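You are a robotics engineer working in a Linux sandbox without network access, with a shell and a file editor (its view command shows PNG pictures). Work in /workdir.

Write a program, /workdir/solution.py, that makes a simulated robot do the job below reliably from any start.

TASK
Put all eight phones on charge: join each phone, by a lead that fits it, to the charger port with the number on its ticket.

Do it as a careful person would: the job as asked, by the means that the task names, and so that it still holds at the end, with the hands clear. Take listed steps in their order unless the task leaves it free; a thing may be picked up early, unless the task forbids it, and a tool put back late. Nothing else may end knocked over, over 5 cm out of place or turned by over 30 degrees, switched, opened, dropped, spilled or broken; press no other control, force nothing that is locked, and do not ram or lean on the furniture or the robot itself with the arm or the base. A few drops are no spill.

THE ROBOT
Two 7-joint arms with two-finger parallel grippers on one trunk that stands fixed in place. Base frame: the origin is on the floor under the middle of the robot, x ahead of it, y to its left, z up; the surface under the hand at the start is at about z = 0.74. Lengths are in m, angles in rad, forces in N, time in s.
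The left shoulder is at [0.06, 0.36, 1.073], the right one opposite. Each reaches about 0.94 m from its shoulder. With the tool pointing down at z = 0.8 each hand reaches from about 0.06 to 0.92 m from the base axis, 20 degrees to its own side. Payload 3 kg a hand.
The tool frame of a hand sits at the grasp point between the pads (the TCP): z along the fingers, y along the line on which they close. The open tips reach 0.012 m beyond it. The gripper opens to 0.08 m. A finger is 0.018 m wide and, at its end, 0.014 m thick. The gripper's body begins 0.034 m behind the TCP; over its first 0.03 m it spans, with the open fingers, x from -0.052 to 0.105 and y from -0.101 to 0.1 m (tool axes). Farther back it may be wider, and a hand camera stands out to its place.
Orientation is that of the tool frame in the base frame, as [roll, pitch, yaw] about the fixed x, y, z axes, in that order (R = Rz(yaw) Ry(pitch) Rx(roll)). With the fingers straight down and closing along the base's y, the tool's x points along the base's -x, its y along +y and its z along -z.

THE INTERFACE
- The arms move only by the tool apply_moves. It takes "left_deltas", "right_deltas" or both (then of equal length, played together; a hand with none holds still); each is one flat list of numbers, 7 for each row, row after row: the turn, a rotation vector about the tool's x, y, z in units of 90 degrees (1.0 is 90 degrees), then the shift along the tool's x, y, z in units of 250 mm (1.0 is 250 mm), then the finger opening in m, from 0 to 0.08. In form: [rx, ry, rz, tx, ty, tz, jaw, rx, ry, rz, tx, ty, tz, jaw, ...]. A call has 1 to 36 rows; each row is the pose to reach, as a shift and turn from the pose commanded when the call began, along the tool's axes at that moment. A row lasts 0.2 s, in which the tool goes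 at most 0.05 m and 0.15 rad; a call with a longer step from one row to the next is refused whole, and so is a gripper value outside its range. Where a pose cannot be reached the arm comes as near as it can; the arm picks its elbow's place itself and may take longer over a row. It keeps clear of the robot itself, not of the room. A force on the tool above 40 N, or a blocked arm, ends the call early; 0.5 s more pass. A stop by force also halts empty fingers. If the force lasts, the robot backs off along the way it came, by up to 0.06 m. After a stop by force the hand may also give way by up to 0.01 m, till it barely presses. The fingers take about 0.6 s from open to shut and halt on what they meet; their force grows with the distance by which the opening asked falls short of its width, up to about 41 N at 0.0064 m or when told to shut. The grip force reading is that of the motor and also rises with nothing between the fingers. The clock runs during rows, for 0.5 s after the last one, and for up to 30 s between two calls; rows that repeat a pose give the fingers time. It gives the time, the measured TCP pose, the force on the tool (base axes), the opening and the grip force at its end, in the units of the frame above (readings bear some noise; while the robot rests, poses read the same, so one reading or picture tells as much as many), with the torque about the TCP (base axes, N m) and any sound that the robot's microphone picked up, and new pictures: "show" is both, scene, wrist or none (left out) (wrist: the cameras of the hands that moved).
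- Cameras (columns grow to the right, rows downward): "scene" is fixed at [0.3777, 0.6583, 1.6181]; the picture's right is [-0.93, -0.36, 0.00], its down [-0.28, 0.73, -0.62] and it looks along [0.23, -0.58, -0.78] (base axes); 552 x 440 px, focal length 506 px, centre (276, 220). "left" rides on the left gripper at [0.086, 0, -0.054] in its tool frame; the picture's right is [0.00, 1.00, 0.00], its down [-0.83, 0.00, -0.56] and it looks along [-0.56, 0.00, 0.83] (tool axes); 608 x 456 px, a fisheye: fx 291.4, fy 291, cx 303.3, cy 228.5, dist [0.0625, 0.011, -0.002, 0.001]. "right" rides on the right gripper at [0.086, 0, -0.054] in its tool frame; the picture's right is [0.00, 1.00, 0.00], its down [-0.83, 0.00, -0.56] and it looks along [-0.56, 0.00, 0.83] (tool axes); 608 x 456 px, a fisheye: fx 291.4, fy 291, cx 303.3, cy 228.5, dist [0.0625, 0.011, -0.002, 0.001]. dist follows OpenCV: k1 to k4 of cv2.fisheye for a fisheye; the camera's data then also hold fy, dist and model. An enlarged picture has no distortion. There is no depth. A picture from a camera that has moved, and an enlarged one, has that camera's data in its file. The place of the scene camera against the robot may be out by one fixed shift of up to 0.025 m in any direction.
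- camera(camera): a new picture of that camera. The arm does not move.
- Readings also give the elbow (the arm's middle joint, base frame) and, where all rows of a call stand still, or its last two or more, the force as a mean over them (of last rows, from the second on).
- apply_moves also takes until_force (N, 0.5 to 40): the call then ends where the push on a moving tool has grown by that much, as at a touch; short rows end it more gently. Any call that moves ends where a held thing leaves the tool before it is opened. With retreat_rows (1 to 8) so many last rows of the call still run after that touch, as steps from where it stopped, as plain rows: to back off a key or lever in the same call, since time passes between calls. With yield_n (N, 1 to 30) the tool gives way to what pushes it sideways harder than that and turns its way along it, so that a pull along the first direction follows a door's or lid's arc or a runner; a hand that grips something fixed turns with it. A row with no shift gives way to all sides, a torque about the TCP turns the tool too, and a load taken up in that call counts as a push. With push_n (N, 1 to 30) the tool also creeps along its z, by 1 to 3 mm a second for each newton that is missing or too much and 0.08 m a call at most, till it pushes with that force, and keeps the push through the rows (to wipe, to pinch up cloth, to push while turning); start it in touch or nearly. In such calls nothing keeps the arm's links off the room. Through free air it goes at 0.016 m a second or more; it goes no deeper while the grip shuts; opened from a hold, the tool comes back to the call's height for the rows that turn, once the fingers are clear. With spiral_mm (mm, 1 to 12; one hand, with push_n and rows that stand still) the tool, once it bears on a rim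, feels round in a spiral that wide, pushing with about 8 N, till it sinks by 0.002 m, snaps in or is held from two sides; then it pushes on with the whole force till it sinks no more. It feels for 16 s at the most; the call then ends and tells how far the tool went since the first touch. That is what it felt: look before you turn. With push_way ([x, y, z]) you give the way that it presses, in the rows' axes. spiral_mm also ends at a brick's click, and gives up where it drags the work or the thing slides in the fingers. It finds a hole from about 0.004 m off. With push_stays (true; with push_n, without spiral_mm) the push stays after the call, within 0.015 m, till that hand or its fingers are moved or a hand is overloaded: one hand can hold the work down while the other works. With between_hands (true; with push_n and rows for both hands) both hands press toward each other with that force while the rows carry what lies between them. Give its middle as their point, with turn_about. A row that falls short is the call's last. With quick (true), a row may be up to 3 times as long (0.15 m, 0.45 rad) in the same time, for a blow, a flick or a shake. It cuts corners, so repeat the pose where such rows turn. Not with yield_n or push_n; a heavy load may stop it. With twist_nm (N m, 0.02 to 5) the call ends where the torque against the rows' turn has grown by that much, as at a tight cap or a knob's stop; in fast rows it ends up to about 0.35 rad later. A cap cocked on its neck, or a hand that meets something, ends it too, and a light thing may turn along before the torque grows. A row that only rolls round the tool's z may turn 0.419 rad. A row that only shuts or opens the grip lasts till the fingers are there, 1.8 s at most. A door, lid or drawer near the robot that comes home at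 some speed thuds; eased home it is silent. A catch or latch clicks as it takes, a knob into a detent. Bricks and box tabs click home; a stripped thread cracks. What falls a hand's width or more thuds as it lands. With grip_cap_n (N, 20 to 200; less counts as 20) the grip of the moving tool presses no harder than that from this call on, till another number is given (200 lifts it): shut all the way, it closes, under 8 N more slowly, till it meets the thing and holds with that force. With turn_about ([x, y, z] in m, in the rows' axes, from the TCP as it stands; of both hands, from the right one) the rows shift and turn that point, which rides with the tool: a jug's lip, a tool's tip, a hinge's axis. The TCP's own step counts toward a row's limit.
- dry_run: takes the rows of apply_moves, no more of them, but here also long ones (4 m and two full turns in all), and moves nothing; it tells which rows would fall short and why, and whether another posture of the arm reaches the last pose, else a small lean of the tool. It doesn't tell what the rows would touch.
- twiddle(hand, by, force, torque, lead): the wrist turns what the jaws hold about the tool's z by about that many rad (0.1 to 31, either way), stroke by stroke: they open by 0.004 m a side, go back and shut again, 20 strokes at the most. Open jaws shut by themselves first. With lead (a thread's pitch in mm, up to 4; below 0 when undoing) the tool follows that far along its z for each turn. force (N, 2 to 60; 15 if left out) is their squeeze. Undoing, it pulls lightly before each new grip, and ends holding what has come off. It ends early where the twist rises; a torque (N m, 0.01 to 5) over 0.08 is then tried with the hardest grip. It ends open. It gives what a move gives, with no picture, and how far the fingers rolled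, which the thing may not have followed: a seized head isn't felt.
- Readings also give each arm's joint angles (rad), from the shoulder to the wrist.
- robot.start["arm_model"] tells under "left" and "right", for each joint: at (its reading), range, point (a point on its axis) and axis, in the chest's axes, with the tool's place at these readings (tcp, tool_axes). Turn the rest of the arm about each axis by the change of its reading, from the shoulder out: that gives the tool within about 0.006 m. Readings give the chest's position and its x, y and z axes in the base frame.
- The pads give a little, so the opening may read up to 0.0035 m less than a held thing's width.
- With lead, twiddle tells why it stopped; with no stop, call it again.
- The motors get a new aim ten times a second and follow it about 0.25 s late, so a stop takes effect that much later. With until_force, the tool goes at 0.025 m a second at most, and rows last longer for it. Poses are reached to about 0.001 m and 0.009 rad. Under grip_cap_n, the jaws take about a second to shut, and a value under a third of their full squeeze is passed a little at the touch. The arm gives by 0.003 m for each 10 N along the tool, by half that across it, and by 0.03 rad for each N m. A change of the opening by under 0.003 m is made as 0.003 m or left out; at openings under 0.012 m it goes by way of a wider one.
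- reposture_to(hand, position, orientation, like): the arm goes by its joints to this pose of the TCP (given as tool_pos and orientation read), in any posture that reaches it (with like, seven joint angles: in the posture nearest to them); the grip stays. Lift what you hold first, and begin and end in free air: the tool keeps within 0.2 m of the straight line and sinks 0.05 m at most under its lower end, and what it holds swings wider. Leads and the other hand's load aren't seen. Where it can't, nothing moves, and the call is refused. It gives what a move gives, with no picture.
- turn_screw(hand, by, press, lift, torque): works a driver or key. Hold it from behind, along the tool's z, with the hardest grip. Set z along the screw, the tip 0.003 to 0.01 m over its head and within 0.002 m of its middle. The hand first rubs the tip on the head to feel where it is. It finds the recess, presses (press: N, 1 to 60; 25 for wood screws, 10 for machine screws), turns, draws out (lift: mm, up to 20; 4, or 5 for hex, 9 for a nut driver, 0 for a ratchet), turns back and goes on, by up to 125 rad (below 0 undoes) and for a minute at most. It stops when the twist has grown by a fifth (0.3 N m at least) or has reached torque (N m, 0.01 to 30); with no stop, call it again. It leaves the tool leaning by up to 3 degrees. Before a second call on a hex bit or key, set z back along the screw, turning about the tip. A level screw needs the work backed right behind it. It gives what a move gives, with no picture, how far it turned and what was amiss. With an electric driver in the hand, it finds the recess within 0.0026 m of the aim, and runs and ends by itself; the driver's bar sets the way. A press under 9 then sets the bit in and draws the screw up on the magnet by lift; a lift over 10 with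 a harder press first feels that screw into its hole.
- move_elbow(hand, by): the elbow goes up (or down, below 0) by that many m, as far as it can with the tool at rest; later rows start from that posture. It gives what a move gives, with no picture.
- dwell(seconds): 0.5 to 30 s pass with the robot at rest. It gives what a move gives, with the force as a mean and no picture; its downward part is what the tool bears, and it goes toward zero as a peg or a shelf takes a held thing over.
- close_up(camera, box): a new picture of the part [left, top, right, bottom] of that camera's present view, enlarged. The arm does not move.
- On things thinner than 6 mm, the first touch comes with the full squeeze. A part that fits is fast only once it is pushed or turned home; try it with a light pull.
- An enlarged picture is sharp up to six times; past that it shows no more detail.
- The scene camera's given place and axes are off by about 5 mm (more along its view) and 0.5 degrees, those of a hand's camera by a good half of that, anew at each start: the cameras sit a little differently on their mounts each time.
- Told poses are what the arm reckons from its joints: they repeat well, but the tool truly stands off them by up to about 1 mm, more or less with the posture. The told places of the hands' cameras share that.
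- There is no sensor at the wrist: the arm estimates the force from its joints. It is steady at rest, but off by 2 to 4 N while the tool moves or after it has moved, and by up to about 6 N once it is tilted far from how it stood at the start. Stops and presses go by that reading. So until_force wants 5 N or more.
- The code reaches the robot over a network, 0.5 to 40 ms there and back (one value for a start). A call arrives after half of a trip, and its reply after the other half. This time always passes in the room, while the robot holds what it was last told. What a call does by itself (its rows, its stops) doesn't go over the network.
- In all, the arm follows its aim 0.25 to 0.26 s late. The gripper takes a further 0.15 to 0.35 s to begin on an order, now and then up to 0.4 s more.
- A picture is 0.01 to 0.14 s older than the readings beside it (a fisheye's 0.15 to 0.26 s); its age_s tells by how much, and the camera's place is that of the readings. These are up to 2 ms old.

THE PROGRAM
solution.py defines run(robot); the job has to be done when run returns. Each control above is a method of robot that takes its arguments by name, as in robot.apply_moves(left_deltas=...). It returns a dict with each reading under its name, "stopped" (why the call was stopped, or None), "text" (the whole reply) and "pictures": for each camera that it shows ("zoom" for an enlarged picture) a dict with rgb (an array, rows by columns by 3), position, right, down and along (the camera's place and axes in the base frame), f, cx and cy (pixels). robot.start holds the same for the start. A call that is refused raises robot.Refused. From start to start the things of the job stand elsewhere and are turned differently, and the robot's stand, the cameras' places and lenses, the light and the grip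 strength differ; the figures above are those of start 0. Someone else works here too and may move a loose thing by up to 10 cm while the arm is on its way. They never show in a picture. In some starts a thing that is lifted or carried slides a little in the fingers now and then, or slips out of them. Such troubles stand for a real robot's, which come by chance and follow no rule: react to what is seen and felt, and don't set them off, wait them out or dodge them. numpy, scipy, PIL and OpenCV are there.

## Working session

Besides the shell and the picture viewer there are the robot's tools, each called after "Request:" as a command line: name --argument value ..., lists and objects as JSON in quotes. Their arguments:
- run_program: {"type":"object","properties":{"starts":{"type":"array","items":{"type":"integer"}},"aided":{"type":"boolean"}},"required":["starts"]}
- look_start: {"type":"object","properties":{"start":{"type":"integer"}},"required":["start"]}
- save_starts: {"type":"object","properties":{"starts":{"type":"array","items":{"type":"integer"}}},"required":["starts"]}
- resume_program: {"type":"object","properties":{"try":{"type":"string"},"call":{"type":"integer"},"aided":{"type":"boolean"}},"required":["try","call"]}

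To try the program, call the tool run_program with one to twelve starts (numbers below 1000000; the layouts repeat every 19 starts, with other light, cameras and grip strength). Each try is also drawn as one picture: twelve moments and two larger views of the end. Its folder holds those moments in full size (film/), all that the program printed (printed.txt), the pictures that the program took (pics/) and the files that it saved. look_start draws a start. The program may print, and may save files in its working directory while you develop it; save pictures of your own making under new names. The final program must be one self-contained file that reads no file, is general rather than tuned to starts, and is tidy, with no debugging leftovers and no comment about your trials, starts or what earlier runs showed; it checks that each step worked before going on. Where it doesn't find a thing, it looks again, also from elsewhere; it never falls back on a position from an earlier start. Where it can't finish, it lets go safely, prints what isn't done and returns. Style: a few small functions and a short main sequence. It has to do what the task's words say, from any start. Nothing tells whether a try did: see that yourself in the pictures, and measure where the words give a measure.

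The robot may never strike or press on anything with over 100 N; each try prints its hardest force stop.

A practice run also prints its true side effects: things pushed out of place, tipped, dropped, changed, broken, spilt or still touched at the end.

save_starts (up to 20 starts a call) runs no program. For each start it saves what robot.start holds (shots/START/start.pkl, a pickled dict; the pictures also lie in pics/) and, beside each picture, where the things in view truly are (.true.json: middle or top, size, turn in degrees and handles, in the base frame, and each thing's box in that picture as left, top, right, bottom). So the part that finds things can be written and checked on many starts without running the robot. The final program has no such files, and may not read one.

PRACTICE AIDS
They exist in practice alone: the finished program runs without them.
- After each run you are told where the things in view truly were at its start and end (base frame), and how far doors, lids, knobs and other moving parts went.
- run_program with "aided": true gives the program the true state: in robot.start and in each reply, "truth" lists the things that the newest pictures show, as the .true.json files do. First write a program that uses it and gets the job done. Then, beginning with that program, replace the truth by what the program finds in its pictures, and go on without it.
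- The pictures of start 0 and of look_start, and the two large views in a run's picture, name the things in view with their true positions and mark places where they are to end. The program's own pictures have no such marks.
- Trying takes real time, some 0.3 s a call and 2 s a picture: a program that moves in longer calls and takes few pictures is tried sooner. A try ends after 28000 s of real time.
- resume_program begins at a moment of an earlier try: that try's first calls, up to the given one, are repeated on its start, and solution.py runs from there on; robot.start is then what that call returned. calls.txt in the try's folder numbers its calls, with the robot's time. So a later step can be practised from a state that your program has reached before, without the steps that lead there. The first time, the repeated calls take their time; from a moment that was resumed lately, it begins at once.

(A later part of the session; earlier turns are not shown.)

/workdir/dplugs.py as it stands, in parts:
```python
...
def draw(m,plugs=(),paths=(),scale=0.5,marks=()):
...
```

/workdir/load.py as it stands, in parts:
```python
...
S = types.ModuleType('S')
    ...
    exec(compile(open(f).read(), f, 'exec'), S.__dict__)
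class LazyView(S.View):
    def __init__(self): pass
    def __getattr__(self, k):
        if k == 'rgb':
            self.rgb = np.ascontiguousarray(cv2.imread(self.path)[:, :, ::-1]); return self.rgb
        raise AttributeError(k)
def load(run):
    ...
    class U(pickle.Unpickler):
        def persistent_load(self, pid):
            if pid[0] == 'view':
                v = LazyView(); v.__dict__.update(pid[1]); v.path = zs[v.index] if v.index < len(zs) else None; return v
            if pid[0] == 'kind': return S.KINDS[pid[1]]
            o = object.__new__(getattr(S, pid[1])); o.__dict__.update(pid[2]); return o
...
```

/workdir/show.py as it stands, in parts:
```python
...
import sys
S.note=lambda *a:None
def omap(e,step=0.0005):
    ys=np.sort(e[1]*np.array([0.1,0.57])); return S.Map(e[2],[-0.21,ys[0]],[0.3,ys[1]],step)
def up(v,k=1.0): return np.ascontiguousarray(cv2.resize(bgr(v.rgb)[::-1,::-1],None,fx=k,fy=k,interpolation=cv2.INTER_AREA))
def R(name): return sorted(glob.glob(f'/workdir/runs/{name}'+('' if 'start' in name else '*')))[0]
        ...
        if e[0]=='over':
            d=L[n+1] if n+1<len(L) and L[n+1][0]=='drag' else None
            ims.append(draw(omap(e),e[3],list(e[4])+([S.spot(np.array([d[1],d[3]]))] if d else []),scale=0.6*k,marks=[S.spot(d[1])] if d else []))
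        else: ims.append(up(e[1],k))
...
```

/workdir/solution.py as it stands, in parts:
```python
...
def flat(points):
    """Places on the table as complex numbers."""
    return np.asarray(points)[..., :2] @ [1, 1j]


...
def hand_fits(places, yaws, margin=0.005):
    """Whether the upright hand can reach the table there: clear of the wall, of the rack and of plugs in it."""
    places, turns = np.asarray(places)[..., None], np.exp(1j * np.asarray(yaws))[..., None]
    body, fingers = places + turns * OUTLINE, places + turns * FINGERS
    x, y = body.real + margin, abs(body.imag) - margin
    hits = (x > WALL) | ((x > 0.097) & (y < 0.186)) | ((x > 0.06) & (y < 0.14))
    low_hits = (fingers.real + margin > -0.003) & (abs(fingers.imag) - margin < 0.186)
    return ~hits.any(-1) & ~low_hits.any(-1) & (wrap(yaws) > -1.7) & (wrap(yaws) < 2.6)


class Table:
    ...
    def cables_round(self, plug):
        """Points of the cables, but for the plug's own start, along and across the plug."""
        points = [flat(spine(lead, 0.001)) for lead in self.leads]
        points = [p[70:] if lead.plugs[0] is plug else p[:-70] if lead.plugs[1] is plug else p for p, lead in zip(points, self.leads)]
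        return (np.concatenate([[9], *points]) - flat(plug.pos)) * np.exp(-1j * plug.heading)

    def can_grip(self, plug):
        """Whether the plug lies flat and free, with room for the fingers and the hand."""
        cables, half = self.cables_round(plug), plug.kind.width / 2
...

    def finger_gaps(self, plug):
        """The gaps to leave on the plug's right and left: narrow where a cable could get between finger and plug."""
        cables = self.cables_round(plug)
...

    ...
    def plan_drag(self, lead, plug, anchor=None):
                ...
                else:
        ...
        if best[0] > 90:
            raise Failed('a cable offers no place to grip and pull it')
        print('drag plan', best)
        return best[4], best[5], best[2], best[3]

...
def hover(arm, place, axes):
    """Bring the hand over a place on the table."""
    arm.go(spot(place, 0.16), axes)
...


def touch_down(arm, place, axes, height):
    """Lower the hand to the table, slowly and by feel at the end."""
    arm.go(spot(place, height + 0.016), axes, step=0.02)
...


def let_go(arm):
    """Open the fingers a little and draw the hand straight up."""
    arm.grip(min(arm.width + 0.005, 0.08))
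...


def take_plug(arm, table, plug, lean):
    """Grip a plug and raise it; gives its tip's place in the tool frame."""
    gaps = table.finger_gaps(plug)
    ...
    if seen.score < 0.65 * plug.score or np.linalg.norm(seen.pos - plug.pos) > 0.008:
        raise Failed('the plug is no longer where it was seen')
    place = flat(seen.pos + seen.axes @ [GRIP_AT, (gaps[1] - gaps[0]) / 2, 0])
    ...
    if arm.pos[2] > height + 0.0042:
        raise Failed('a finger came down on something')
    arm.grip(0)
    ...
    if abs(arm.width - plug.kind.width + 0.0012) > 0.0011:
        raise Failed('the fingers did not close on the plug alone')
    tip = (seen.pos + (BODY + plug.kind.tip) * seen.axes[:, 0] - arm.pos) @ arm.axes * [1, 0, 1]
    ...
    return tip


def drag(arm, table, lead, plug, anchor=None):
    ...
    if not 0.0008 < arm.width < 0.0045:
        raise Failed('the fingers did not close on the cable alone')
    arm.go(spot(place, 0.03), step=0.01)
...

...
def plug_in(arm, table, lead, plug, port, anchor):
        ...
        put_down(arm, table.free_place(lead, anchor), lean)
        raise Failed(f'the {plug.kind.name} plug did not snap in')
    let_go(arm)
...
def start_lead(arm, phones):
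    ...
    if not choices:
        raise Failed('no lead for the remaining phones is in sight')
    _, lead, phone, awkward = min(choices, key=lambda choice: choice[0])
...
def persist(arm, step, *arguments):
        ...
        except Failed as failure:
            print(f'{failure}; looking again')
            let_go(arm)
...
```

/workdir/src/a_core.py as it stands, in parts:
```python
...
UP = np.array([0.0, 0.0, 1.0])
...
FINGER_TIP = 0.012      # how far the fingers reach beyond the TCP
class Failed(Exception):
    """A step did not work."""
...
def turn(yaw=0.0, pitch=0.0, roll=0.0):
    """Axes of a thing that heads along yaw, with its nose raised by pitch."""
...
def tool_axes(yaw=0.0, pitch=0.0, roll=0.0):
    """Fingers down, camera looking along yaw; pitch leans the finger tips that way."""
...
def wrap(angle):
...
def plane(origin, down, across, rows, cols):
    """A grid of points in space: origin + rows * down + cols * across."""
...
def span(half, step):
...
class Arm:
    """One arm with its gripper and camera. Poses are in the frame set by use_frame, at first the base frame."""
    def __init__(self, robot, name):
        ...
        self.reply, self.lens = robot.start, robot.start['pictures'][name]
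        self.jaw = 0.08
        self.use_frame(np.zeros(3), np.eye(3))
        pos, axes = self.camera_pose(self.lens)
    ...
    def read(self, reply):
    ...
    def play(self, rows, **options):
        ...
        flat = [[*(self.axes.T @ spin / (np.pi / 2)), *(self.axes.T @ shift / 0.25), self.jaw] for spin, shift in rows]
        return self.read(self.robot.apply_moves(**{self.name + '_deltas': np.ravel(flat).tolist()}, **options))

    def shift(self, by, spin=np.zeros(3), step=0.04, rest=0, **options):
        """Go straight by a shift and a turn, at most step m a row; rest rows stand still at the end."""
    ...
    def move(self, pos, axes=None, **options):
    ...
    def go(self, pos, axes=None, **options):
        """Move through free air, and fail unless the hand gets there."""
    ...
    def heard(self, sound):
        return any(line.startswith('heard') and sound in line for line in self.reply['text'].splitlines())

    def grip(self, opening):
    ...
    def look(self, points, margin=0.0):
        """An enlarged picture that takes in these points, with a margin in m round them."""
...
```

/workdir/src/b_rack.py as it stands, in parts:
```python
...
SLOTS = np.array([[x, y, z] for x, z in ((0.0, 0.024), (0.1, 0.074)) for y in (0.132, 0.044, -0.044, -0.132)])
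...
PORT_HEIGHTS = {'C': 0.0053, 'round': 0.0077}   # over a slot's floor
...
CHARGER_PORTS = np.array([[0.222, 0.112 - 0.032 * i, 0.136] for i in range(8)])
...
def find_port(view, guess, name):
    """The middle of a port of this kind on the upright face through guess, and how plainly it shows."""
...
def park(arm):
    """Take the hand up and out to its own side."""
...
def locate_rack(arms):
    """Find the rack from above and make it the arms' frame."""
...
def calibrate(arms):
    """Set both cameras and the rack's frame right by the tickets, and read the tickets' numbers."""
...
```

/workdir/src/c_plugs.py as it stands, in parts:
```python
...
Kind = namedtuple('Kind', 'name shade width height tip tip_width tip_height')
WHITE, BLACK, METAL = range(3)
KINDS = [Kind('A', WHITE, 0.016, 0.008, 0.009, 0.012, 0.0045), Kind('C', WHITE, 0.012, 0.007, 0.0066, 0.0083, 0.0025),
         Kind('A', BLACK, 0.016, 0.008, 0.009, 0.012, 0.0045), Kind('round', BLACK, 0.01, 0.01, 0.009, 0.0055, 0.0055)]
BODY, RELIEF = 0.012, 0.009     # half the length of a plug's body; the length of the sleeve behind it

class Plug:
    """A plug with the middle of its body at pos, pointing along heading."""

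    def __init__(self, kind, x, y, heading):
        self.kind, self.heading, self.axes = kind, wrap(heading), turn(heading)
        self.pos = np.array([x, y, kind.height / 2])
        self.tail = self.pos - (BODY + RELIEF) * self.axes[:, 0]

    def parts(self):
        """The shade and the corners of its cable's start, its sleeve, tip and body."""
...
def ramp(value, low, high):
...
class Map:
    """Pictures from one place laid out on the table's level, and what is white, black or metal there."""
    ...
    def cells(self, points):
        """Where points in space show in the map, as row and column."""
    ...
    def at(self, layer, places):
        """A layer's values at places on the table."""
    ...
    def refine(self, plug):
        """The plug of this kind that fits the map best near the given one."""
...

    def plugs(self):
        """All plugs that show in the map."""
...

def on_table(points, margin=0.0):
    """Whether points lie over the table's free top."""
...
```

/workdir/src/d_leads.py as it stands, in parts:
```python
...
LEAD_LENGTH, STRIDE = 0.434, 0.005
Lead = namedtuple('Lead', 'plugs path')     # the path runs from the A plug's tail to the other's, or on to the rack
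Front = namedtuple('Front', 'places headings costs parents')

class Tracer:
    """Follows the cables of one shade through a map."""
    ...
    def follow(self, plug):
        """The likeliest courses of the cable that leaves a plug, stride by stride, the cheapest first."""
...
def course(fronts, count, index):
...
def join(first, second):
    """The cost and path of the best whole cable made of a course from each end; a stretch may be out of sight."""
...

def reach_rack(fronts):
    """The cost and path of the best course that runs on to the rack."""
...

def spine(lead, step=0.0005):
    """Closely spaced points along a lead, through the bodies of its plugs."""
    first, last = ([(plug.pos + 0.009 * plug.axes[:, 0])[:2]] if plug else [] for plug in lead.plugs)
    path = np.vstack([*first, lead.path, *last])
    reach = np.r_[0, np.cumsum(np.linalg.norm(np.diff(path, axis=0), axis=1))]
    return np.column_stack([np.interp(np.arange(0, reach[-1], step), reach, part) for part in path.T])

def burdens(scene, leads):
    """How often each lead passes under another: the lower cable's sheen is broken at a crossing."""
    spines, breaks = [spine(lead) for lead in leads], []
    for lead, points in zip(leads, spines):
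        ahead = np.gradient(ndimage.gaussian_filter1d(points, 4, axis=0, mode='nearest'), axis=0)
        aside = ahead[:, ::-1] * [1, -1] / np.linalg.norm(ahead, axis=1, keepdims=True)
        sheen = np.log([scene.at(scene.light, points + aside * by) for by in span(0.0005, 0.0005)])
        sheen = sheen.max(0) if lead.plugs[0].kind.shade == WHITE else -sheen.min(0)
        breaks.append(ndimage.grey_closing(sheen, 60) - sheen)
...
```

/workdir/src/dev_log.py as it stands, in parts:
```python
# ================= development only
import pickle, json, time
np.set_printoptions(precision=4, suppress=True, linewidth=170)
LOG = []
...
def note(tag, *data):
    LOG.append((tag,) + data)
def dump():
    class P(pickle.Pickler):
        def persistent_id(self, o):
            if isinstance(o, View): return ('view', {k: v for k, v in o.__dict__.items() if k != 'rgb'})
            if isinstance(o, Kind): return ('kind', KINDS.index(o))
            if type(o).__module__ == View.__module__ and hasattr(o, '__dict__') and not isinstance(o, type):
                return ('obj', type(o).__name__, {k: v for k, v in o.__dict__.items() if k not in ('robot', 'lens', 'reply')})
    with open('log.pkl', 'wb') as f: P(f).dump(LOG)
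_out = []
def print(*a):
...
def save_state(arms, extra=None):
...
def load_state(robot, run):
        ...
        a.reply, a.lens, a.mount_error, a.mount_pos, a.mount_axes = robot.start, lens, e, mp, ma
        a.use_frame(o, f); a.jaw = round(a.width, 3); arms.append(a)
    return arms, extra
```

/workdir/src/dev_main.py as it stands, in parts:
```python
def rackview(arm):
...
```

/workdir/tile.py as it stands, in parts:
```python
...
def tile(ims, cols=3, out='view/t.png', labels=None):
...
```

View /workdir/view/t.png

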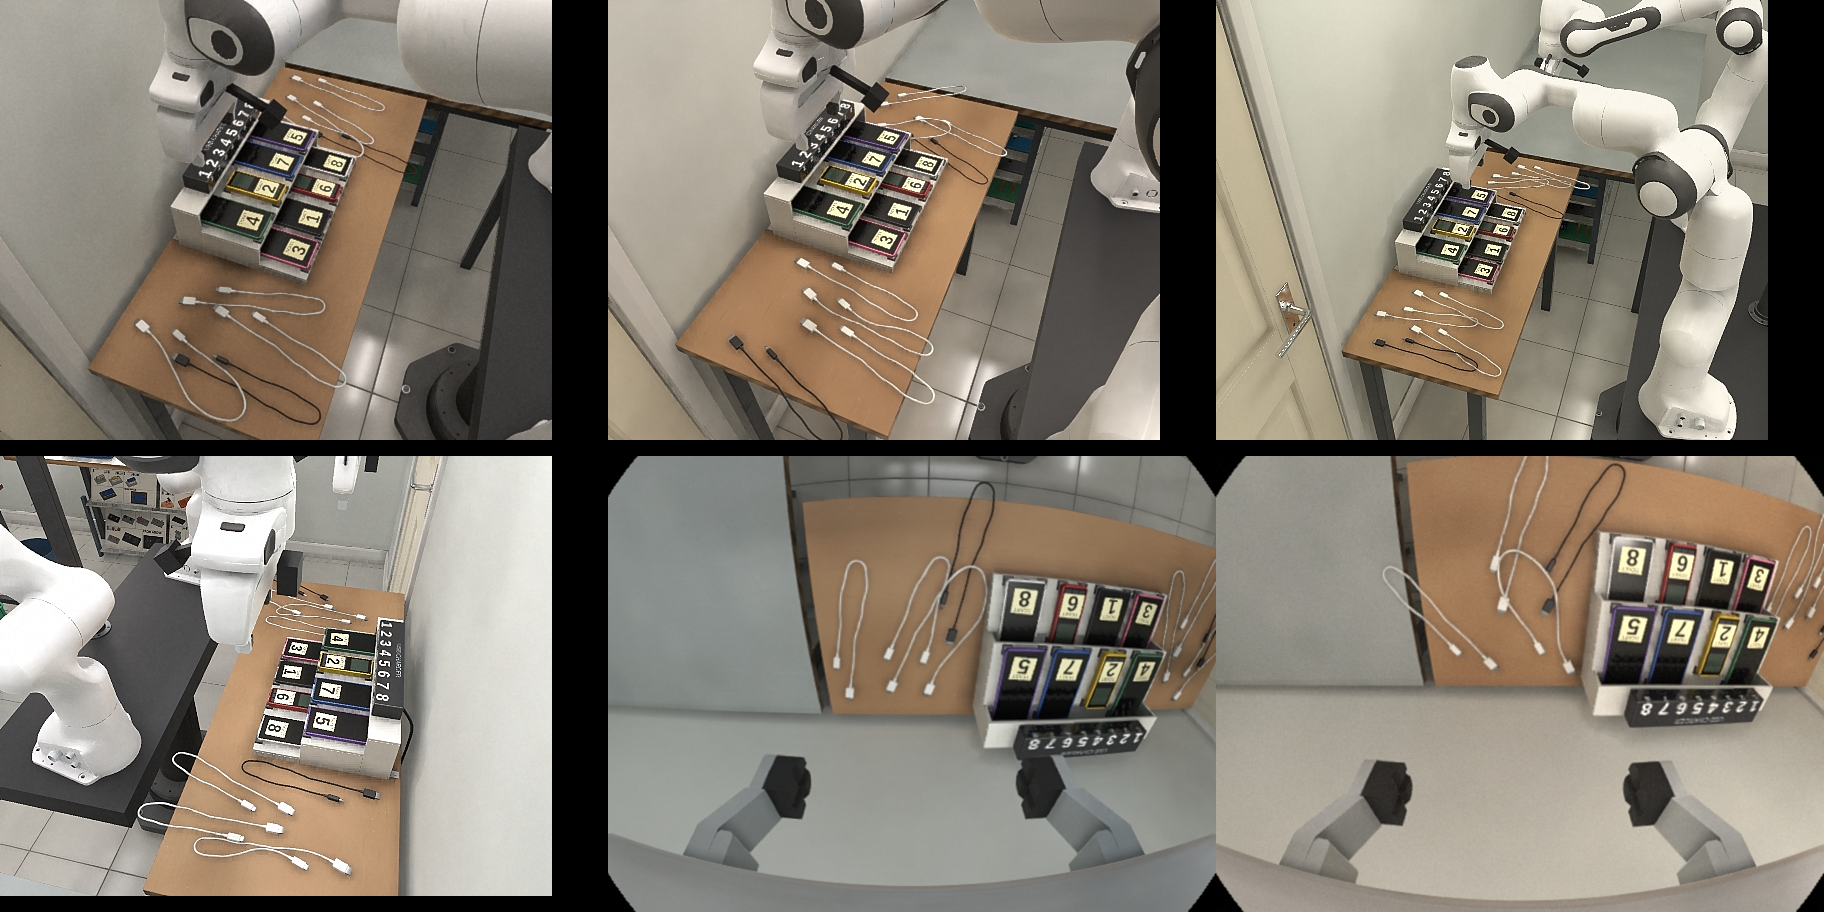

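```bash
cd /workdir && cp -r src src_v1
python - <<'E'
import re
p='src/a_core.py'; s=open(p).read()
s=s.replace("""        self.jaw = 0.08
        self.use_frame""","""        self.jaw, self.sounds = 0.08, []
        self.use_frame""")
s=s.replace("""        return self.read(self.robot.apply_moves(**{self.name + '_deltas': np.ravel(flat).tolist()}, **options))
""","""        reply = self.robot.apply_moves(**{self.name + '_deltas': np.ravel(flat).tolist()}, **options)
        self.sounds += [line for line in reply['text'].splitlines() if line.startswith('heard')]
        return self.read(reply)
""")
s=s.replace("""        return any(line.startswith('heard') and sound in line for line in self.reply['text'].splitlines())
""","""        \"\"\"Whether this sound has come since it was last asked for.\"\"\"
        count, self.sounds = len(self.sounds), [line for line in self.sounds if sound not in line]
        return len(self.sounds) < count
""")
open(p,'w').write(s)

p='src/c_plugs.py'; s=open(p).read()
s=s.replace("""BODY, RELIEF""","""KINDS += [Kind(k.name, k.shade, k.height, k.width, k.tip, k.tip_height, k.tip_width) for k in KINDS[:3]]    # standing on edge
BODY, RELIEF""",1)
s=s.replace('''pointing along heading."""

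''','''pointing along heading."""
    phone = port = None     # set once it is plugged in

''')
s=s.replace("""        self.tail = self.pos - (BODY + RELIEF) * self.axes[:, 0]
""","""        self.tail = self.pos - (BODY + RELIEF) * self.axes[:, 0]
        self.end, self.on_edge = int(kind.name != 'A'), kind.height > kind.width
""")
i=s.index("    def plugs(self):"); j=s.index("def on_table")
s=s[:i]+'''    def guesses(self, shade, x, y, heading):
        """The plugs of each kind, pointing either way, that fit best near a place; the likeliest first."""
        return sorted((self.refine(Plug(kind, x, y, heading + flip)) for kind in KINDS if kind.shade == shade for flip in (0, np.pi)),
                      key=lambda plug: -plug.score)

    def sights(self):
        """The plugs that show in the map: for each a list of what it may be, the likeliest first."""
        shrink = round(0.0015 / self.step)
        step = shrink * self.step
        odds = [cv2.blur(layer, (shrink, shrink))[::shrink, ::shrink] for layer in self.odds]
        window = plane([0, 0], [1, 0], [0, 1], span(0.024, step), span(0.024, step))
        headings, found, kept = np.arange(36) * np.pi / 18, [], []
        for shade in (WHITE, BLACK):
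            scores = []
            for heading in headings:
                along, across = np.moveaxis(window @ turn(heading)[:2, :2], -1, 0)
                masks = [(abs(along) < BODY) & (abs(across) < 0.005), (abs(along - BODY - 0.004) < 0.003) & (abs(across) < 0.003)]
                scores.append(sum(weight * cv2.filter2D(odds[layer], -1, np.float32(mask / mask.sum()))
                                  for layer, mask, weight in zip((shade, METAL), masks, (1, 0.5))))
            best, which = np.max(scores, axis=0), np.argmax(scores, axis=0)
            for row, col in np.argwhere((best > 0.3) & (best == ndimage.maximum_filter(best, 9))):
                x, y = self.low + np.array([row, col]) * step
                if x < -0.04 or abs(y) > 0.175:
                    found.append(self.guesses(shade, x, y, headings[which[row, col]]))
        for best, *others in sorted(found, key=lambda guesses: -guesses[0].score):
            if best.score > 2 and all(np.any(abs((best.pos - other.pos) @ other.axes) > [0.022, 0.007, 1]) for other, *_ in kept):
                kept.append([best] + [plug for plug in others if plug.end != best.end and plug.score > best.score - 1.4][:1])
        return kept


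'''+s[j:]
open(p,'w').write(s)

p='src/d_leads.py'; s=open(p).read()
s=s.replace("""Lead = namedtuple('Lead', 'plugs path')     # the path runs from the A plug's tail to the other's, or on to the rack
""","""Lead = namedtuple('Lead', 'plugs path shade')   # from end 0 (the charger's) to end 1; a plug out of sight is None
""")
i=s.index("def reach_rack"); j=s.index("def spine")
s=s[:i]+'''def leave_table(fronts):
    """The cost and path of the best course that runs on to the rack or over an edge."""
    totals = [front.costs + 99 * on_table(front.places, -0.01) - 0.05 * count for count, front in enumerate(fronts)]
    count = int(np.argmin([total.min() for total in totals]))
    return min(totals[count].min(), 20), course(fronts, count, totals[count].argmin())


def pair_cost(a, b, former):
    """Two plugs more likely belong together if they lie side by side, or if they did at the last look."""
    def same(old, new):
        return old and (old.port is new.port is not None or np.linalg.norm(old.pos - new.pos) < 0.01)
    return (min(np.linalg.norm(a.pos - b.pos) / 0.05 + abs(wrap(a.heading - b.heading)), 4)
            - 8 * any(same(lead.plugs[0], a) and same(lead.plugs[1], b) for lead in former))


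def lead_offers(scene, shade, sights, former):
    """Each way to make a lead of one or two of the plugs seen, as (cost, the sights that it uses, lead)."""
    tracer = Tracer(scene, shade)
    index = {plug: i for i, sight in enumerate(sights) for plug in sight if plug.kind.shade == shade}
    fronts = {plug: tracer.follow(plug) for plug in index}
    loose = {plug: leave_table(fronts[plug]) for plug in index}
    offers = [(20 + cost * (not plug.phone) - 8 * plug.score, {index[plug]}, Lead((None, plug), path[::-1], shade) if plug.end
               else Lead((plug, None), path, shade)) for plug, (cost, path) in loose.items()]
    for a, b in product(index, index):
        if a.end < b.end and index[a] != index[b] and not (a.phone and b.phone):
            cost, path = join(fronts[a], fronts[b])
            for plug, other, way in ((a, b, 1), (b, a, -1)):
                if other.phone and 22 + loose[plug][0] < cost:
                    cost, path = 22 + loose[plug][0], loose[plug][1][::way]
            offers.append((cost + pair_cost(a, b, former) - 8 * (a.score + b.score), {index[a], index[b]}, Lead((a, b), path, shade)))
    return offers


def cheapest(offers, free):
    """The cost and leads of the cheapest set of offers that uses no sight twice."""
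    if not free:
        return 0, []
    choices = [cheapest(offers, free - {min(free)})]
    for cost, used, lead in offers:
        if min(free) in used and used <= free:
            rest, leads = cheapest(offers, free - used)
            choices.append((cost + rest, [lead] + leads))
    return min(choices, key=lambda choice: choice[0])


def find_leads(scene, sights, former):
    """Pair the plugs up by their cables."""
    offers = [lead_offers(scene, shade, sights, former) for shade in (WHITE, BLACK)]
    scene.offers = offers  # dev
    return [lead for some in offers for lead in cheapest(some, {i for _, used, _ in some for i in used})[1]]


'''+s[j:]
s=s.replace("""if plug else [] for plug in lead.plugs)""","""if plug and not plug.phone else [] for plug in lead.plugs)""")
s=s.replace("lead.plugs[0].kind.shade == WHITE","lead.shade == WHITE")
s=s.replace("""    spines, breaks = [spine(lead) for lead in leads], []
    for lead, points in zip(leads, spines):
""","""    spines, breaks = [spine(lead) for lead in leads], []
    for lead, points in zip(leads, spines):
""")
s=s.replace("""np.arange(0, reach[-1], step)""","""np.arange(0, max(reach[-1], 3 * step), step)""")
open(p,'w').write(s)
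E
cat > src/e_plan.py <<'E'

# ---------------------------------------------------------------- where the hand can grip

WALL = 0.325
GRIP_AT = -0.002        # where the fingers take a plug, from the middle of its body
OUTLINE = np.array([a + 1j * b for a in (-0.026, 0.026) for b in span(0.102, 0.006)]
                   + [a + 1j * b for a in np.arange(-0.105, 0.053, 0.0062) for b in (-0.017, 0.017)])
FINGERS = np.array([a + 1j * b for a in (-0.009, 0.009) for b in (-0.028, 0.028)])
CHANCE = np.random.default_rng(0)


def flat(points):
    """Places on the table as complex numbers."""
    return np.asarray(points)[..., :2] @ [1, 1j]


def spot(place, z=0.0):
    return np.stack([place.real, place.imag, z + 0 * place.real], axis=-1)


def hand_fits(places, yaws, margin=0.005):
    """Whether the upright hand can reach the table there: clear of the wall, of the rack and of plugs in it."""
    places, turns = np.asarray(places)[..., None], np.exp(1j * np.asarray(yaws))[..., None]
    body, fingers = places + turns * OUTLINE, places + turns * FINGERS
    x, y = body.real + margin, abs(body.imag) - margin
    hits = (x > WALL) | ((x > 0.097) & (y < 0.186)) | ((x > 0.06) & (y < 0.14))
    x, y = fingers.real + margin, abs(fingers.imag) - margin
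    low_hits = ((x > -0.003) & (y < 0.186)) | ((x > -0.04) & (y < 0.14))
    return ~hits.any(-1) & ~low_hits.any(-1) & (wrap(yaws) > -1.7) & (wrap(yaws) < 2.6)


class Table:
    """What lies on one side of the rack. Anchors are the plugged-in ends of leads whose other end is still loose."""

    def __init__(self, scene, side, anchors, former):
        sights = scene.sights()
        self.scene, self.side, self.plugs = scene, side, [sight[0] for sight in sights]
        self.leads = find_leads(scene, sights + [[anchor] for anchor in anchors], former)

    def cables_round(self, plug):
        """Points of the cables, but for the plug's own start, along and across the plug."""
        points = [flat(spine(lead, 0.001)) for lead in self.leads]
        points = [p[70:] if lead.plugs[0] is plug else p[:-70] if lead.plugs[1] is plug else p for p, lead in zip(points, self.leads)]
        return (np.concatenate([[9], *points]) - flat(plug.pos)) * np.exp(-1j * plug.heading)

    def can_grip(self, plug):
        """Whether the plug lies flat and free, with room for the fingers and the hand."""
        cables, half = self.cables_round(plug), plug.kind.width / 2
        reach = np.where(cables.real < -BODY - 0.002, 0.003, half)
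        crossed = (cables.real > -BODY - RELIEF - 0.004) & (cables.real < BODY + 0.003) & (abs(cables.imag) < reach)
        others = np.array([flat(p.pos) + np.exp(1j * p.heading) * (a + 0.5j * b * p.kind.width) for p in self.plugs
                           for a in span(0.018, 0.006) for b in (-1, 1) if np.linalg.norm(p.pos - plug.pos) > 0.007] + [9])
        others = (others - flat(plug.pos)) * np.exp(-1j * plug.heading)
        crowded = (abs(others.real - GRIP_AT) < 0.011) & (abs(others.imag) < half + 0.018)
        return (not (plug.on_edge or crossed.any() or crowded.any()) and on_table(plug.pos, 0.008)
                and hand_fits(flat(plug.pos), plug.heading))

    def finger_gaps(self, plug):
        """The gaps to leave on the plug's right and left: narrow where a cable could get between finger and plug."""
        cables = self.cables_round(plug)
        beside = cables.imag[abs(cables.real - GRIP_AT) < 0.011]
        return [0.0012 if np.any(abs(side * beside - plug.kind.width / 2 - 0.003) < 0.004) else 0.003 for side in (-1, 1)]

    def clutter(self, path, plugs):
        """A map of what lies on the table, apart from this stretch of cable and these plugs."""
        own = np.zeros(self.scene.light.shape, np.uint8)
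        bodies = [(plug.pos + np.outer([-0.012, 0.014], plug.axes[:, 0]), 0.024) for plug in plugs if plug]
        for points, width in [(spot(path), 0.008)] + bodies:
            cv2.polylines(own, [np.int32((points[:, :2] - self.scene.low)[:, ::-1] / self.scene.step)], False, 1, round(width / self.scene.step))
        return np.float32(np.where(on_table(self.scene.grid), self.scene.covered * (1 - own), 0))

    def crowding(self, clutter):
        """A map of how bad each place is to leave a plug at."""
        near = cv2.GaussianBlur(cv2.resize(clutter, None, fx=0.25, fy=0.25, interpolation=cv2.INTER_AREA), (0, 0), 0.004 / self.scene.step)
        return (25 * cv2.resize(near, clutter.shape[::-1]) + 10 * ~on_table(self.scene.grid, 0.012)
                + 2 * ~on_table(self.scene.grid, 0.035) + 0.5 * ~on_table(self.scene.grid, 0.06))

    def cable_grips(self, path, lead):
        """Where the fingers can take a cable that runs along path: (cost, length up to there, place, yaw)."""
        clutter, grips = self.clutter(path, lead.plugs), []
        pads = np.add.outer(span(0.011, 0.001), 1j * span(0.022, 0.001))
        for i in range(11, min(len(path) - 3, 60), 2):
            place, yaw = path[i], wrap(2 * np.angle(path[i + 2] - path[i - 2])) / 2
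            if hand_fits(place, yaw) and on_table(spot(place), 0.01):
                own = (np.r_[path[:i - 6], path[i + 7:]] - place) * np.exp(-1j * yaw)
                cost = min(0.3 * self.scene.at(clutter, spot(place + pads * np.exp(1j * yaw))).sum(), 20)
                cost += 10 * np.any((abs(own.real) < 0.011) & (abs(own.imag) < 0.023)) + 6 * i * STRIDE + 0.6 * CHANCE.random()
                grips.append((cost, i * STRIDE - 0.009, place, yaw))
        return grips

    def plan_drag(self, lead, end):
        """How to pull a lead by its cable so that the plug at this end comes to lie free: (length, place, yaw, goal, its yaw)."""
        plug, other = lead.plugs[end], lead.plugs[1 - end]
        path = flat(spine(lead, STRIDE))[::1 - 2 * end]
        goals = flat(plane([0, 0], [1, 0], [0, self.side], np.arange(-0.15, 0.26, 0.02), np.arange(0.2, 0.5, 0.02))).ravel()
        crowdings = [self.crowding(self.clutter(path[:30], [plug])), self.crowding(self.clutter(path, lead.plugs))]
        plans = []
        for cost, length, place, yaw in self.cable_grips(path, lead):
            twist = wrap(np.angle((flat(plug.pos) - goals) / (flat(plug.pos) - place)))
            yaws, crowding = yaw + np.clip(twist, -0.9, 0.9), crowdings[length > 0.13]
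            cost += 4 * abs(goals - place) + 20 * (abs(flat(plug.pos) - goals) < length + 0.03) + 4 * (length < 0.08) * (abs(twist) > 0.9)
            cost += 20 * plug.on_edge * length + self.faults(plug, length, goals, crowding)
            for share in (0.33, 0.67, 1):
                cost += 99 * ~hand_fits(place + share * (goals - place), yaw + share * (yaws - yaw))
            rest = LEAD_LENGTH + 2 * (BODY + RELIEF) - length
            if other.phone:
                cost += 99 * (np.linalg.norm(spot(goals) - other.port, axis=1) > rest - 0.09)
            else:
                cost += 0.5 * self.faults(other, rest, goals, crowdings[1])
            plans.append((cost.min(), length, place, yaw, goals[cost.argmin()], yaws[cost.argmin()]))
        cost, *plan = min(plans, key=lambda plan: plan[0], default=[99])
        if cost > 90:
            raise Failed('a cable offers no place to grip and pull it')
        print('drag plan', round(cost, 1), np.round(plan, 3))  # dev
        return plan

    def faults(self, plug, length, goals, crowding):
        """How badly a plug will lie once its cable, held at this length from it, is pulled to each of the goals."""
        away = flat(plug.pos) - goals
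        places = np.where(abs(away) > length, goals + away * length / abs(away), flat(plug.pos))
        headings = plug.heading + wrap(np.angle(away) - plug.heading) * ramp(abs(away) - length, 0, 0.04)
        return self.scene.at(crowding, spot(places)) + 6 * ~hand_fits(places, headings) + 2 * ~hand_fits(places, headings, 0.025)

    def free_place(self, lead, end):
        """A free place to put this end of a lead down, pointing ahead, within its cable's reach."""
        plug, other = lead.plugs[end], lead.plugs[1 - end]
        places = flat(self.scene.grid[::20, ::20]).ravel()
        path = flat(spine(lead, STRIDE))[::1 - 2 * end]
        cost = self.scene.at(self.crowding(self.clutter(path[:30], [plug])), spot(places)) + 99 * ~hand_fits(places, 0 * places.real, 0.015)
        if other:
            apart = np.linalg.norm(spot(places) - (other.port if other.phone else other.pos), axis=1)
            cost += 3 * abs(apart - 0.25) + 20 * (apart > 0.33)
        return places[np.argmin(cost + 5 * abs(places - 0.08 - 0.35j * self.side) + 0.3 * CHANCE.random(len(places)))]
E
cat > src/f_hands.py <<'E'

# ---------------------------------------------------------------- handling

FAR = 0.79              # farther from the shoulder than this, the hand has to lean forward


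class Fumbled(Failed):
    """A plug could not be gripped the way it lies."""


def rise(arm, height):
    if arm.pos[2] < height - 0.005:
        arm.shift((height - arm.pos[2]) * UP)


def look_down(arm):
    """A map of this arm's side of the table."""
    arm.jaw = 0.03
    rise(arm, 0.18)
    arm.move(np.array([0.11, arm.side * 0.335, 0.39]), tool_axes(0, -0.35), rest=2)
    xs, ys = (-0.21, 0.045, 0.3), np.sort(arm.side * np.array([-0.03, 0.27, 0.57]))
    views = [arm.look(plane([0, 0, 0], [1, 0, 0], [0, 1, 0], xs[i:i + 2], ys[j:j + 2]), 0.004) for i in (0, 1) for j in (0, 1)]
    arm.views = views  # dev
    return Map(views, [xs[0], ys[0]], [xs[2], ys[2]], 0.0005)


def hover(arm, place, axes):
    """Bring the hand over a place on the table."""
    arm.go(spot(place, 0.16), axes)
    arm.go(spot(place, 0.06), axes, rest=2)


def touch_down(arm, place, axes, height):
    """Lower the hand to the table, slowly and by feel at the end."""
    arm.go(spot(place, height + 0.016), axes, step=0.02)
    arm.move(spot(place, height), axes, until_force=7, rest=1)


def let_go(arm):
    """Open the fingers a little and draw the hand straight up."""
    arm.grip(min(arm.width + 0.005, 0.08))
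    arm.shift(0.045 * UP, step=0.02)


def take_plug(arm, table, plug, lean):
    """Grip a plug and raise it; gives its tip's place in the tool frame."""
    gaps = table.finger_gaps(plug)
    arm.jaw = plug.kind.width + sum(gaps)
    hover(arm, flat(plug.pos), tool_axes(plug.heading))
    view = arm.look(plug.pos, 0.04)
    seen = Map([view], plug.pos[:2] - 0.045, plug.pos[:2] + 0.045, 0.0004).guesses(plug.kind.shade, *plug.pos[:2], plug.heading)[0]
    note('close', view, seen); print('close', seen.kind.name, seen.on_edge, seen.pos - plug.pos, round(seen.heading - plug.heading, 3), round(seen.score, 1), round(plug.score, 1), gaps)  # dev
    if seen.score < 0.55 * plug.score or np.linalg.norm(seen.pos - plug.pos) > 0.008:
        raise Failed('the plug is no longer where it was seen')
    if seen.kind != plug.kind or abs(wrap(seen.heading - plug.heading)) > 0.5:
        plug.on_edge = True
        raise Fumbled('the plug does not lie flat')
    place = flat(seen.pos + seen.axes @ [GRIP_AT, (gaps[1] - gaps[0]) / 2, 0])
    height = FINGER_TIP + 0.0006 + 0.009 * np.sin(lean)
    touch_down(arm, place, tool_axes(seen.heading, lean), height)
    print('down', arm.pos - spot(place, height), arm.force, arm.reply['stopped'] is not None)  # dev
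    if arm.pos[2] > height + 0.0042:
        raise Fumbled('a finger came down on something')
    arm.grip(0)
    print('width', arm.width)  # dev
    if abs(arm.width - plug.kind.width + 0.0012) > 0.0011:
        raise Fumbled('the fingers did not close on the plug alone')
    tip = (seen.pos + (BODY + plug.kind.tip) * seen.axes[:, 0] - arm.pos) @ arm.axes * [1, 0, 1]
    arm.go(arm.pos + [-0.003, 0, 0.02], step=0.01)
    return tip


def take_cable(arm, place, yaw):
    """Pinch a cable that lies on the table."""
    arm.jaw = 0.013
    hover(arm, place, tool_axes(yaw))
    touch_down(arm, place, tool_axes(yaw), FINGER_TIP + 0.0002)
    arm.grip(0)
    print('cable', round(arm.pos[2], 4), arm.width)  # dev
    if not 0.0006 < arm.width < 0.0035:
        raise Failed('the fingers did not close on the cable alone')


def drag(arm, table, lead, end):
    """Pull a lead by its cable till the plug at this end lies free; twist it over if it stands on edge."""
    length, place, yaw, goal, goal_yaw = table.plan_drag(lead, end)
    note('drag', place, yaw, goal, goal_yaw)  # dev
    take_cable(arm, place, yaw)
    height = 0.055 if length < 0.08 else 0.033
    arm.go(spot(place, height), step=0.012)
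    arm.go(spot(goal, height), tool_axes(goal_yaw), step=0.02)
    if lead.plugs[end].on_edge:
        outward = np.sign((1j * np.exp(1j * goal_yaw) / (-1 + 1j * arm.side)).real)
        arm.go(spot(goal, 0.05), tool_axes(goal_yaw, 0, -0.65 * outward), rest=2)
    else:
        touch_down(arm, goal, tool_axes(goal_yaw), 0.018)
    let_go(arm)


def put_down(arm, place, lean=0.0):
    """Lay what the hand holds on the table, pointing ahead."""
    axes = tool_axes(0, lean)
    arm.go([min(arm.pos[0], 0.17), arm.pos[1], max(arm.pos[2], 0.12)], step=0.03)
    arm.go(spot(place + 0.02, 0.12), axes, step=0.03)
    arm.go(spot(place + 0.01, 0.06), axes, step=0.02)
    touch_down(arm, place, axes, 0.019)
    arm.move(spot(place, 0.013), axes, until_force=5, rest=1)
    let_go(arm)


def lean_for(arm, port):
    base = arm.origin + arm.frame @ port
    return 0.14 * (np.hypot(base[0] - 0.06, base[1] - arm.side * 0.36) > FAR)


def come_before(arm, goal, axes):
    """Bring the hand over the rack and down to a place before a port; gives whether the way was clear."""
    arm.go([goal[0] - 0.012, goal[1], max(goal[2] + 0.025, 0.12)], axes, step=0.03)
    arm.go(goal + [-0.004, 0, 0.02], axes, step=0.03)
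    arm.move(goal, axes, until_force=10, rest=2)
    return np.linalg.norm(arm.pos - goal) < 0.003


def insert(arm, kind, tip, port, axes):
    """Carry the held plug to a port and push it home; gives whether it snapped in."""
    at_face, y = port - axes @ tip, abs(arm.pos[1])
    arm.go(arm.pos + [-0.012, -arm.side * 0.005, 0.035], step=0.02, rest=1)
    note('hand', arm.look(arm.pos + arm.axes @ [-0.002, 0, 0.008], 0.022), kind, arm.pos, arm.axes, tip)  # dev
    arm.go([min(arm.pos[0], 0.12), arm.side * min(y, max(y - 0.05, 0.32)), 0.14], step=0.03)
    clear = come_before(arm, at_face - [0.009, 0, 0], axes)
    view = arm.look(arm.pos + arm.axes @ [-0.006, 0, 0.008], 0.026)
    seen, score = find_port(view, port, kind.name)
    note('port', view, kind, arm.pos, arm.axes, tip, port); print('port', seen - port, round(score, 2), arm.pos - at_face, arm.force, arm.width)  # dev
    if not clear:
        return False
    if kind.name != 'A' and score > 0.15 and np.linalg.norm(seen - port) < 0.0025:
        at_face += seen - port
    arm.go(at_face - [0.003, 0, 0], axes, step=0.003)
    arm.heard('snap')
    for force in (22, 12):
        arm.move(at_face + [kind.tip + 0.007, 0, 0], axes, until_force=force, step=0.001)
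        print('push', arm.reply['stopped'] is not None, arm.pos - at_face, arm.force, arm.sounds)  # dev
        if arm.heard('snap'):
            return True
    note('stuck', arm.look(arm.pos + arm.axes @ [-0.006, 0, 0.008], 0.026))  # dev
    arm.move(at_face - [0.012, 0, 0], axes, step=0.003)
    return False


def plug_in(arm, table, lead, end, port):
    """Take the plug at this end of a lead from the table and push it into port."""
    plug, lean = lead.plugs[end], lean_for(arm, port)
    tip = take_plug(arm, table, plug, lean)
    try:
        if not insert(arm, plug.kind, tip, port, tool_axes(0, lean)):
            raise Failed(f'the {plug.kind.name} plug did not snap in')
    except Failed:
        if arm.width > 0.003:
            put_down(arm, table.free_place(lead, end), lean)
        raise
    let_go(arm)
    note('done', arm.look(port - [0.02, 0, 0], 0.04))  # dev


def unplug(arm, plug):
    """Grip a plug that sits in its port and draw it out."""
    axes, middle = tool_axes(0, lean_for(arm, plug.port)), plug.port + [GRIP_AT - BODY - 0.001, 0, 0.008]
    arm.jaw = plug.kind.width + 0.005
    arm.go([middle[0] - 0.012, middle[1], 0.2], axes)
    arm.go(middle + 0.02 * UP, axes, step=0.03)
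    arm.move(middle, axes, until_force=8, rest=1)
    arm.grip(0)
    if abs(arm.width - plug.kind.width + 0.0012) > 0.0015:
        raise Failed('the fingers did not close on the plug in its port')
    arm.shift([-0.02, 0, 0], step=0.002, rest=1)
    if not arm.heard('pop'):
        raise Failed('the plug did not come out')


def fetch_back(arm, table, lead, end):
    """Draw a lead out by the end in sight, so that its other end comes back on to the table."""
    plug = lead.plugs[end]
    if plug.phone:
        unplug(arm, plug)
        plug.phone.plugs[end] = None
    else:
        grips = table.cable_grips(flat(spine(lead, STRIDE))[::1 - 2 * end], lead)
        if not grips:
            raise Failed('a cable offers no place to grip it')
        take_cable(arm, *min(grips, key=lambda grip: grip[0])[2:])
    arm.go([min(arm.pos[0], 0.15), arm.pos[1], max(arm.pos[2], 0.15)], step=0.02)
    arm.go([0.08, arm.side * 0.62, 0.33], tool_axes(), step=0.025)
    put_down(arm, table.free_place(lead, end))
E
cat > src/g_job.py <<'E'

# ---------------------------------------------------------------- the job

class Phone:
    """A phone, the ports for the two ends of its lead, and the plugs that sit in them."""

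    def __init__(self, number, kind, port):
        self.number, self.kinds = int(number), ('A', kind)
        self.ports, self.plugs = (CHARGER_PORTS[number - 1], port), [None, None]


def find_phones(arm, numbers):
    """The phones on this arm's side, in the order that keeps finished leads away from open ports."""
    phones = []
    slots = [4, 0, 1, 5] if arm.side > 0 else [7, 3, 2, 6]
    arm.go(SLOTS[slots[0]] + [-0.05, 0, 0.15], tool_axes())
    for slot in slots:
        arm.go(SLOTS[slot] + [-0.05, 0, 0.06], tool_axes(), rest=2)
        view = arm.look(SLOTS[slot] + 0.006 * UP, 0.03)
        finds = {name: find_port(view, SLOTS[slot] + height * UP, name) for name, height in PORT_HEIGHTS.items()}
        name = max(finds, key=lambda name: finds[name][1])
        note('phone', view, slot); print('phone', numbers[slot], name, finds[name][0], [round(float(f[1]), 2) for f in finds.values()])  # dev
        phones.append(Phone(numbers[slot], name, finds[name][0]))
    return phones


def check_ports(arm, phones):
    """Look at the ports that ought to hold a plug, and strike off the plugs of those that stand empty."""
    arm.jaw = 0.08
    rise(arm, 0.18)
    arm.move(np.array([-0.02, arm.side * 0.08, 0.2]), tool_axes(0, 0.2), rest=2)
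    for phone, end in product(phones, (0, 1)):
        view = arm.look(phone.ports[end], 0.025)
        seen, score = find_port(view, phone.ports[end], phone.kinds[end])
        note('check', view, phone.ports[end], phone.kinds[end], bool(phone.plugs[end])); print('check', phone.number, end, bool(phone.plugs[end]), round(score, 2), seen - phone.ports[end])  # dev


def survey(arm, phones, former):
    """Look at the table and make out the leads on it."""
    scene, anchors = look_down(arm), []
    for phone in phones:
        for plug in filter(None, [] if all(phone.plugs) else phone.plugs):
            anchors.append(Plug(plug.kind, *scene.low + scene.cells(plug.port - [BODY, 0, 0]) * scene.step, 0))
            anchors[-1].phone, anchors[-1].port, anchors[-1].score = phone, plug.port, 20
    table = Table(scene, arm.side, anchors, former)
    note('over', arm.side, arm.views, table.plugs, table.leads, anchors, former)  # dev
    print('leads', [(''.join('-' if not p else p.kind.name[0] + '!' * p.on_edge + '*' * bool(p.phone) for p in l.plugs), round(next(c for o in scene.offers for c, _, m in o if m is l) + 8 * sum(p.score for p in l.plugs if p))) for l in table.leads], len(table.plugs))  # dev
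    return table


def choose(table, phones):
    """The lead to work on, its end to plug in next, and the phone it is for: begun leads first, then those on top."""
    waiting, choices = [phone for phone in phones if not any(phone.plugs)], []
    for lead, burden in zip(table.leads, burdens(table.scene, table.leads)):
        anchor = next((plug for plug in lead.plugs if plug and plug.phone), None)
        fitting = [phone for phone in waiting if phone.kinds[1] == ('C', 'round')[lead.shade]]
        if anchor:
            choices.append((-9, lead, 1 - anchor.end, anchor.phone))
        elif fitting and all(lead.plugs):
            choices.append((3 * burden + (not table.can_grip(lead.plugs[1])) + 0.7 * waiting.index(fitting[0]), lead, 1, fitting[0]))
        elif fitting:
            choices.append((3 * burden + 0.5, lead, lead.plugs.index(None), fitting[0]))
    print('choices', [round(float(c[0]), 1) for c in choices])  # dev
    if not choices:
        raise Failed('no lead for the remaining phones is in sight')
    return min(choices, key=lambda choice: choice[0])[1:]


def advance(arm, table, lead, end, phone):
    """Plug in this end of a lead, or else lay it out so that this can be done."""
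    plug = lead.plugs[end]
    if plug is None:
        return fetch_back(arm, table, lead, 1 - end)
    if table.can_grip(plug):
        try:
            plug_in(arm, table, lead, end, phone.ports[end])
            plug.phone, plug.port, phone.plugs[end] = phone, phone.ports[end], plug
            print('== in', phone.number, end, round(arm.reply['time']))  # dev
            return
        except Fumbled as failure:
            print('  ??', failure)  # dev
            let_go(arm)
    drag(arm, table, lead, end)


def charge_side(arm, phones):
    """Connect these phones, looking at the table anew before each step."""
    leads = []
    check_ports(arm, phones)  # dev
    for _ in range(STEPS):
        table = survey(arm, phones, leads)
        leads = table.leads
        try:
            advance(arm, table, *choose(table, phones))
        except Failed as failure:
            print(f'{failure}; looking again')
            let_go(arm)
        if arm.heard('pop') or all(all(phone.plugs) for phone in phones):
            check_ports(arm, phones)
        if all(all(phone.plugs) for phone in phones):
            break
    rackview(arm)  # dev


def run(robot):
    arms = [Arm(robot, 'left'), Arm(robot, 'right')]
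    locate_rack(arms)
    numbers = calibrate(arms)
    save_state(arms)  # dev
    for arm in arms:
        phones = find_phones(arm, numbers)
        charge_side(arm, phones)
        park(arm)
        undone = [phone.number for phone in phones if not all(phone.plugs)]
        if undone:
            print(f'Not on charge: tickets {undone}')
E
sed -i 's/^class Phone:/STEPS = 24      # the most looks and moves spent on one side\n\n\nclass Phone:/' src/g_job.py
sed -i "s/a.use_frame(o, f); a.jaw/a.sounds = []; a.use_frame(o, f); a.jaw/" src/dev_log.py
python - <<'E'
p='/workdir/src/dev_log.py'; s=open(p).read()
s=s.replace("""            if isinstance(o, Kind): return ('kind', KINDS.index(o))
""","""            if isinstance(o, Kind): return ('kind', KINDS.index(o))
            if isinstance(o, Lead): return ('lead', tuple(o))
            if isinstance(o, Phone): return ('phone', o.number)
""")
s=s.replace("    LOG.append((tag,) + data)","    LOG.append((tag,) + tuple(copy.deepcopy(d) if isinstance(d, (list, Plug)) and not (isinstance(d, list) and d and isinstance(d[0], View)) else d for d in data))\n    with open('out.txt', 'a') as f: f.write('#%d ' % (len(LOG) - 1) if tag in ('over', 'port') else '')")
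s=s.replace("import pickle, json, time","import pickle, json, time, copy")
s=s.replace("_out = []","Kind.__deepcopy__ = lambda self, memo: self\n_out = []")
open(p,'w').write(s)
p='/workdir/load.py'; s=open(p).read()
s=s.replace("""            if pid[0] == 'kind'""","""            if pid[0] == 'lead': return S.Lead(*pid[1])
            if pid[0] == 'phone': return pid[1]
            if pid[0] == 'kind'""")
s=s.replace("class LazyView","S.note=lambda *a:None\nclass LazyView")
open(p,'w').write(s)
p='/workdir/show.py'; s=open(p).read()
s=s.replace("ys=np.sort(e[1]*np.array([0.1,0.57]))","ys=np.sort(e[1]*np.array([0.1 if len(e)<7 else -0.03,0.57]))")
s=s.replace("ims.append(draw(omap(e),e[3],list(e[4])+","ims.append(draw(omap(e),e[3],[getattr(l,'path',l) for l in e[4]]+")
s=s.replace("d=L[n+1] if n+1<len(L) and L[n+1][0]=='drag' else None","d=next((x for x in L[n+1:n+3] if x[0] in ('drag','over')),None); d=d if d and d[0]=='drag' else None")
open(p,'w').write(s)
E
cat > dtest.py <<'E'
from show import *
import time
def desc(l): return ''.join('-' if not p else p.kind.name[0]+'!'*p.on_edge+'*'*bool(p.phone) for p in l.plugs)
def cost(m,l): return round(next(c for o in m.offers for c,_,x in o if x is l)+8*sum(p.score for p in l.plugs if p))
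if __name__=='__main__':
    L=load(R('013')); ims=[]; lab=[]
    for n,port in ((4,None),(9,[0,.132,.029]),(20,[0,.044,.029]),(33,[.1,.044,.082]),(53,None),(63,None),(68,[0,-.132,.029]),(83,[.1,-.132,.079]),(93,None),(111,[.1,-.044,.079])):
        e=L[n]; t=time.time(); m=omap(e); an=[]
        if port:
            k=S.KINDS[3 if n==33 else 1]; a=S.Plug(k,*m.low+m.cells(np.array(port)-[.012,0,0])*m.step,0); a.phone,a.port,a.score=1,np.array(port),20; an=[a]
        T=S.Table(m,e[1],an,[])
        print(n,round(time.time()-t,1),[(desc(l),cost(m,l)) for l in T.leads],['%s%s%.1f'%(p.kind.name[0],'!'*p.on_edge,p.score) for p in T.plugs])
        l=T.leads[0]; t=time.time(); pl=T.plan_drag(l,0 if port else 1); print('  ',round(time.time()-t,1))
        ims.append(draw(m,T.plugs,[l.path for l in T.leads]+[S.spot(np.array([pl[1],pl[3]]))],scale=0.42,marks=[S.spot(pl[1])])); lab.append(n)
    tile(ims,5,labels=lab)
E
python dtest.py
```

```text
4 4.8 [('AC', 6), ('AC', 4), ('AC', 4), ('Ar', 6)] ['A6.7', 'A6.3', 'A6.2', 'A6.1', 'C4.3', 'C4.0', 'C3.8', 'A!3.5']
drag plan 2.5 [ 0.066+0.j    -0.01 +0.303j -0.258+0.j    -0.09 +0.3j   -0.104+0.j   ]
   0.1
9 4.5 [('AC*', 10), ('AC', 4), ('AC', 4), ('Ar', 7)] ['A6.7', 'A6.2', 'A6.2', 'A6.2', 'C4.3', 'C4.1', 'A!3.5']
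drag plan 0.8 [ 0.076+0.j     0.051+0.308j  0.226+0.j     0.01 +0.36j  -0.163+0.j   ]
   0.1
20 3.8 [('AC*', 34), ('AC', 7), ('Ar', 6)] ['A6.6', 'A6.4', 'A6.2', 'C4.0', 'A!3.3']
drag plan 1.1 [0.066+0.j    0.075+0.315j 0.811+0.j    0.01 +0.28j  0.556+0.j   ]
   0.1
33 3.3 [('AC', 8), ('Ar*', 29)] ['A6.7', 'A6.2', 'C4.0']
drag plan 2.5 [ 0.226+0.j    -0.022+0.251j  0.337+0.j    -0.15 +0.46j  -0.327+0.j   ]
   0.1
53 2.1 [('AC', 5)] ['A6.2', 'C4.4']
drag plan 1.0 [0.046+0.j    0.119+0.345j 0.117+0.j    0.09 +0.3j   0.598+0.j   ]
   0.1
63 5.2 [('AC', 6), ('AC', 4), ('AC', 3), ('Ar', 16)] ['A6.4', 'A6.2', 'A6.2', 'A5.9', 'C4.3', 'C4.2', 'C4.2', 'r3.5']
drag plan 0.7 [ 0.046+0.j    0.11 -0.34j -0.408+0.j    0.07 -0.36j  0.02 +0.j  ]
   0.1
68 5.3 [('AC', 9), ('AC', 3), ('A!C*', 17), ('Ar', 21)] ['A6.5', 'A6.3', 'A6.0', 'C4.4', 'C4.2', 'r3.5', 'C3.2']
drag plan 0.7 [ 0.046+0.j     0.183-0.336j -0.407+0.j     0.17 -0.3j   -0.782+0.j   ]
   0.1
83 4.5 [('AC', 14), ('AC', 7), ('-C*', 20), ('Ar', 23)] ['A6.5', 'A6.4', 'A6.0', 'C4.4', 'C4.2', 'r3.7']
drag plan 0.8 [ 0.046+0.j     0.031-0.299j -0.894+0.j    -0.01 -0.3j   -0.473+0.j   ]
   0.1
93 3.9 [('AC', 11), ('-C', 21), ('Ar', 7)] ['A6.4', 'A5.5', 'C4.3', 'C4.3', 'r3.4']
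drag plan 2.2 [0.046+0.j    0.08 -0.472j 0.872+0.j    0.03 -0.46j  0.353+0.j   ]
   0.1
111 2.8 [('AC', 16), ('-C*', 20)] ['A5.9', 'C4.3']
drag plan 0.9 [ 0.056+0.j     0.075-0.348j -0.455+0.j     0.03 -0.38j  -0.508+0.j   ]
   0.1
```

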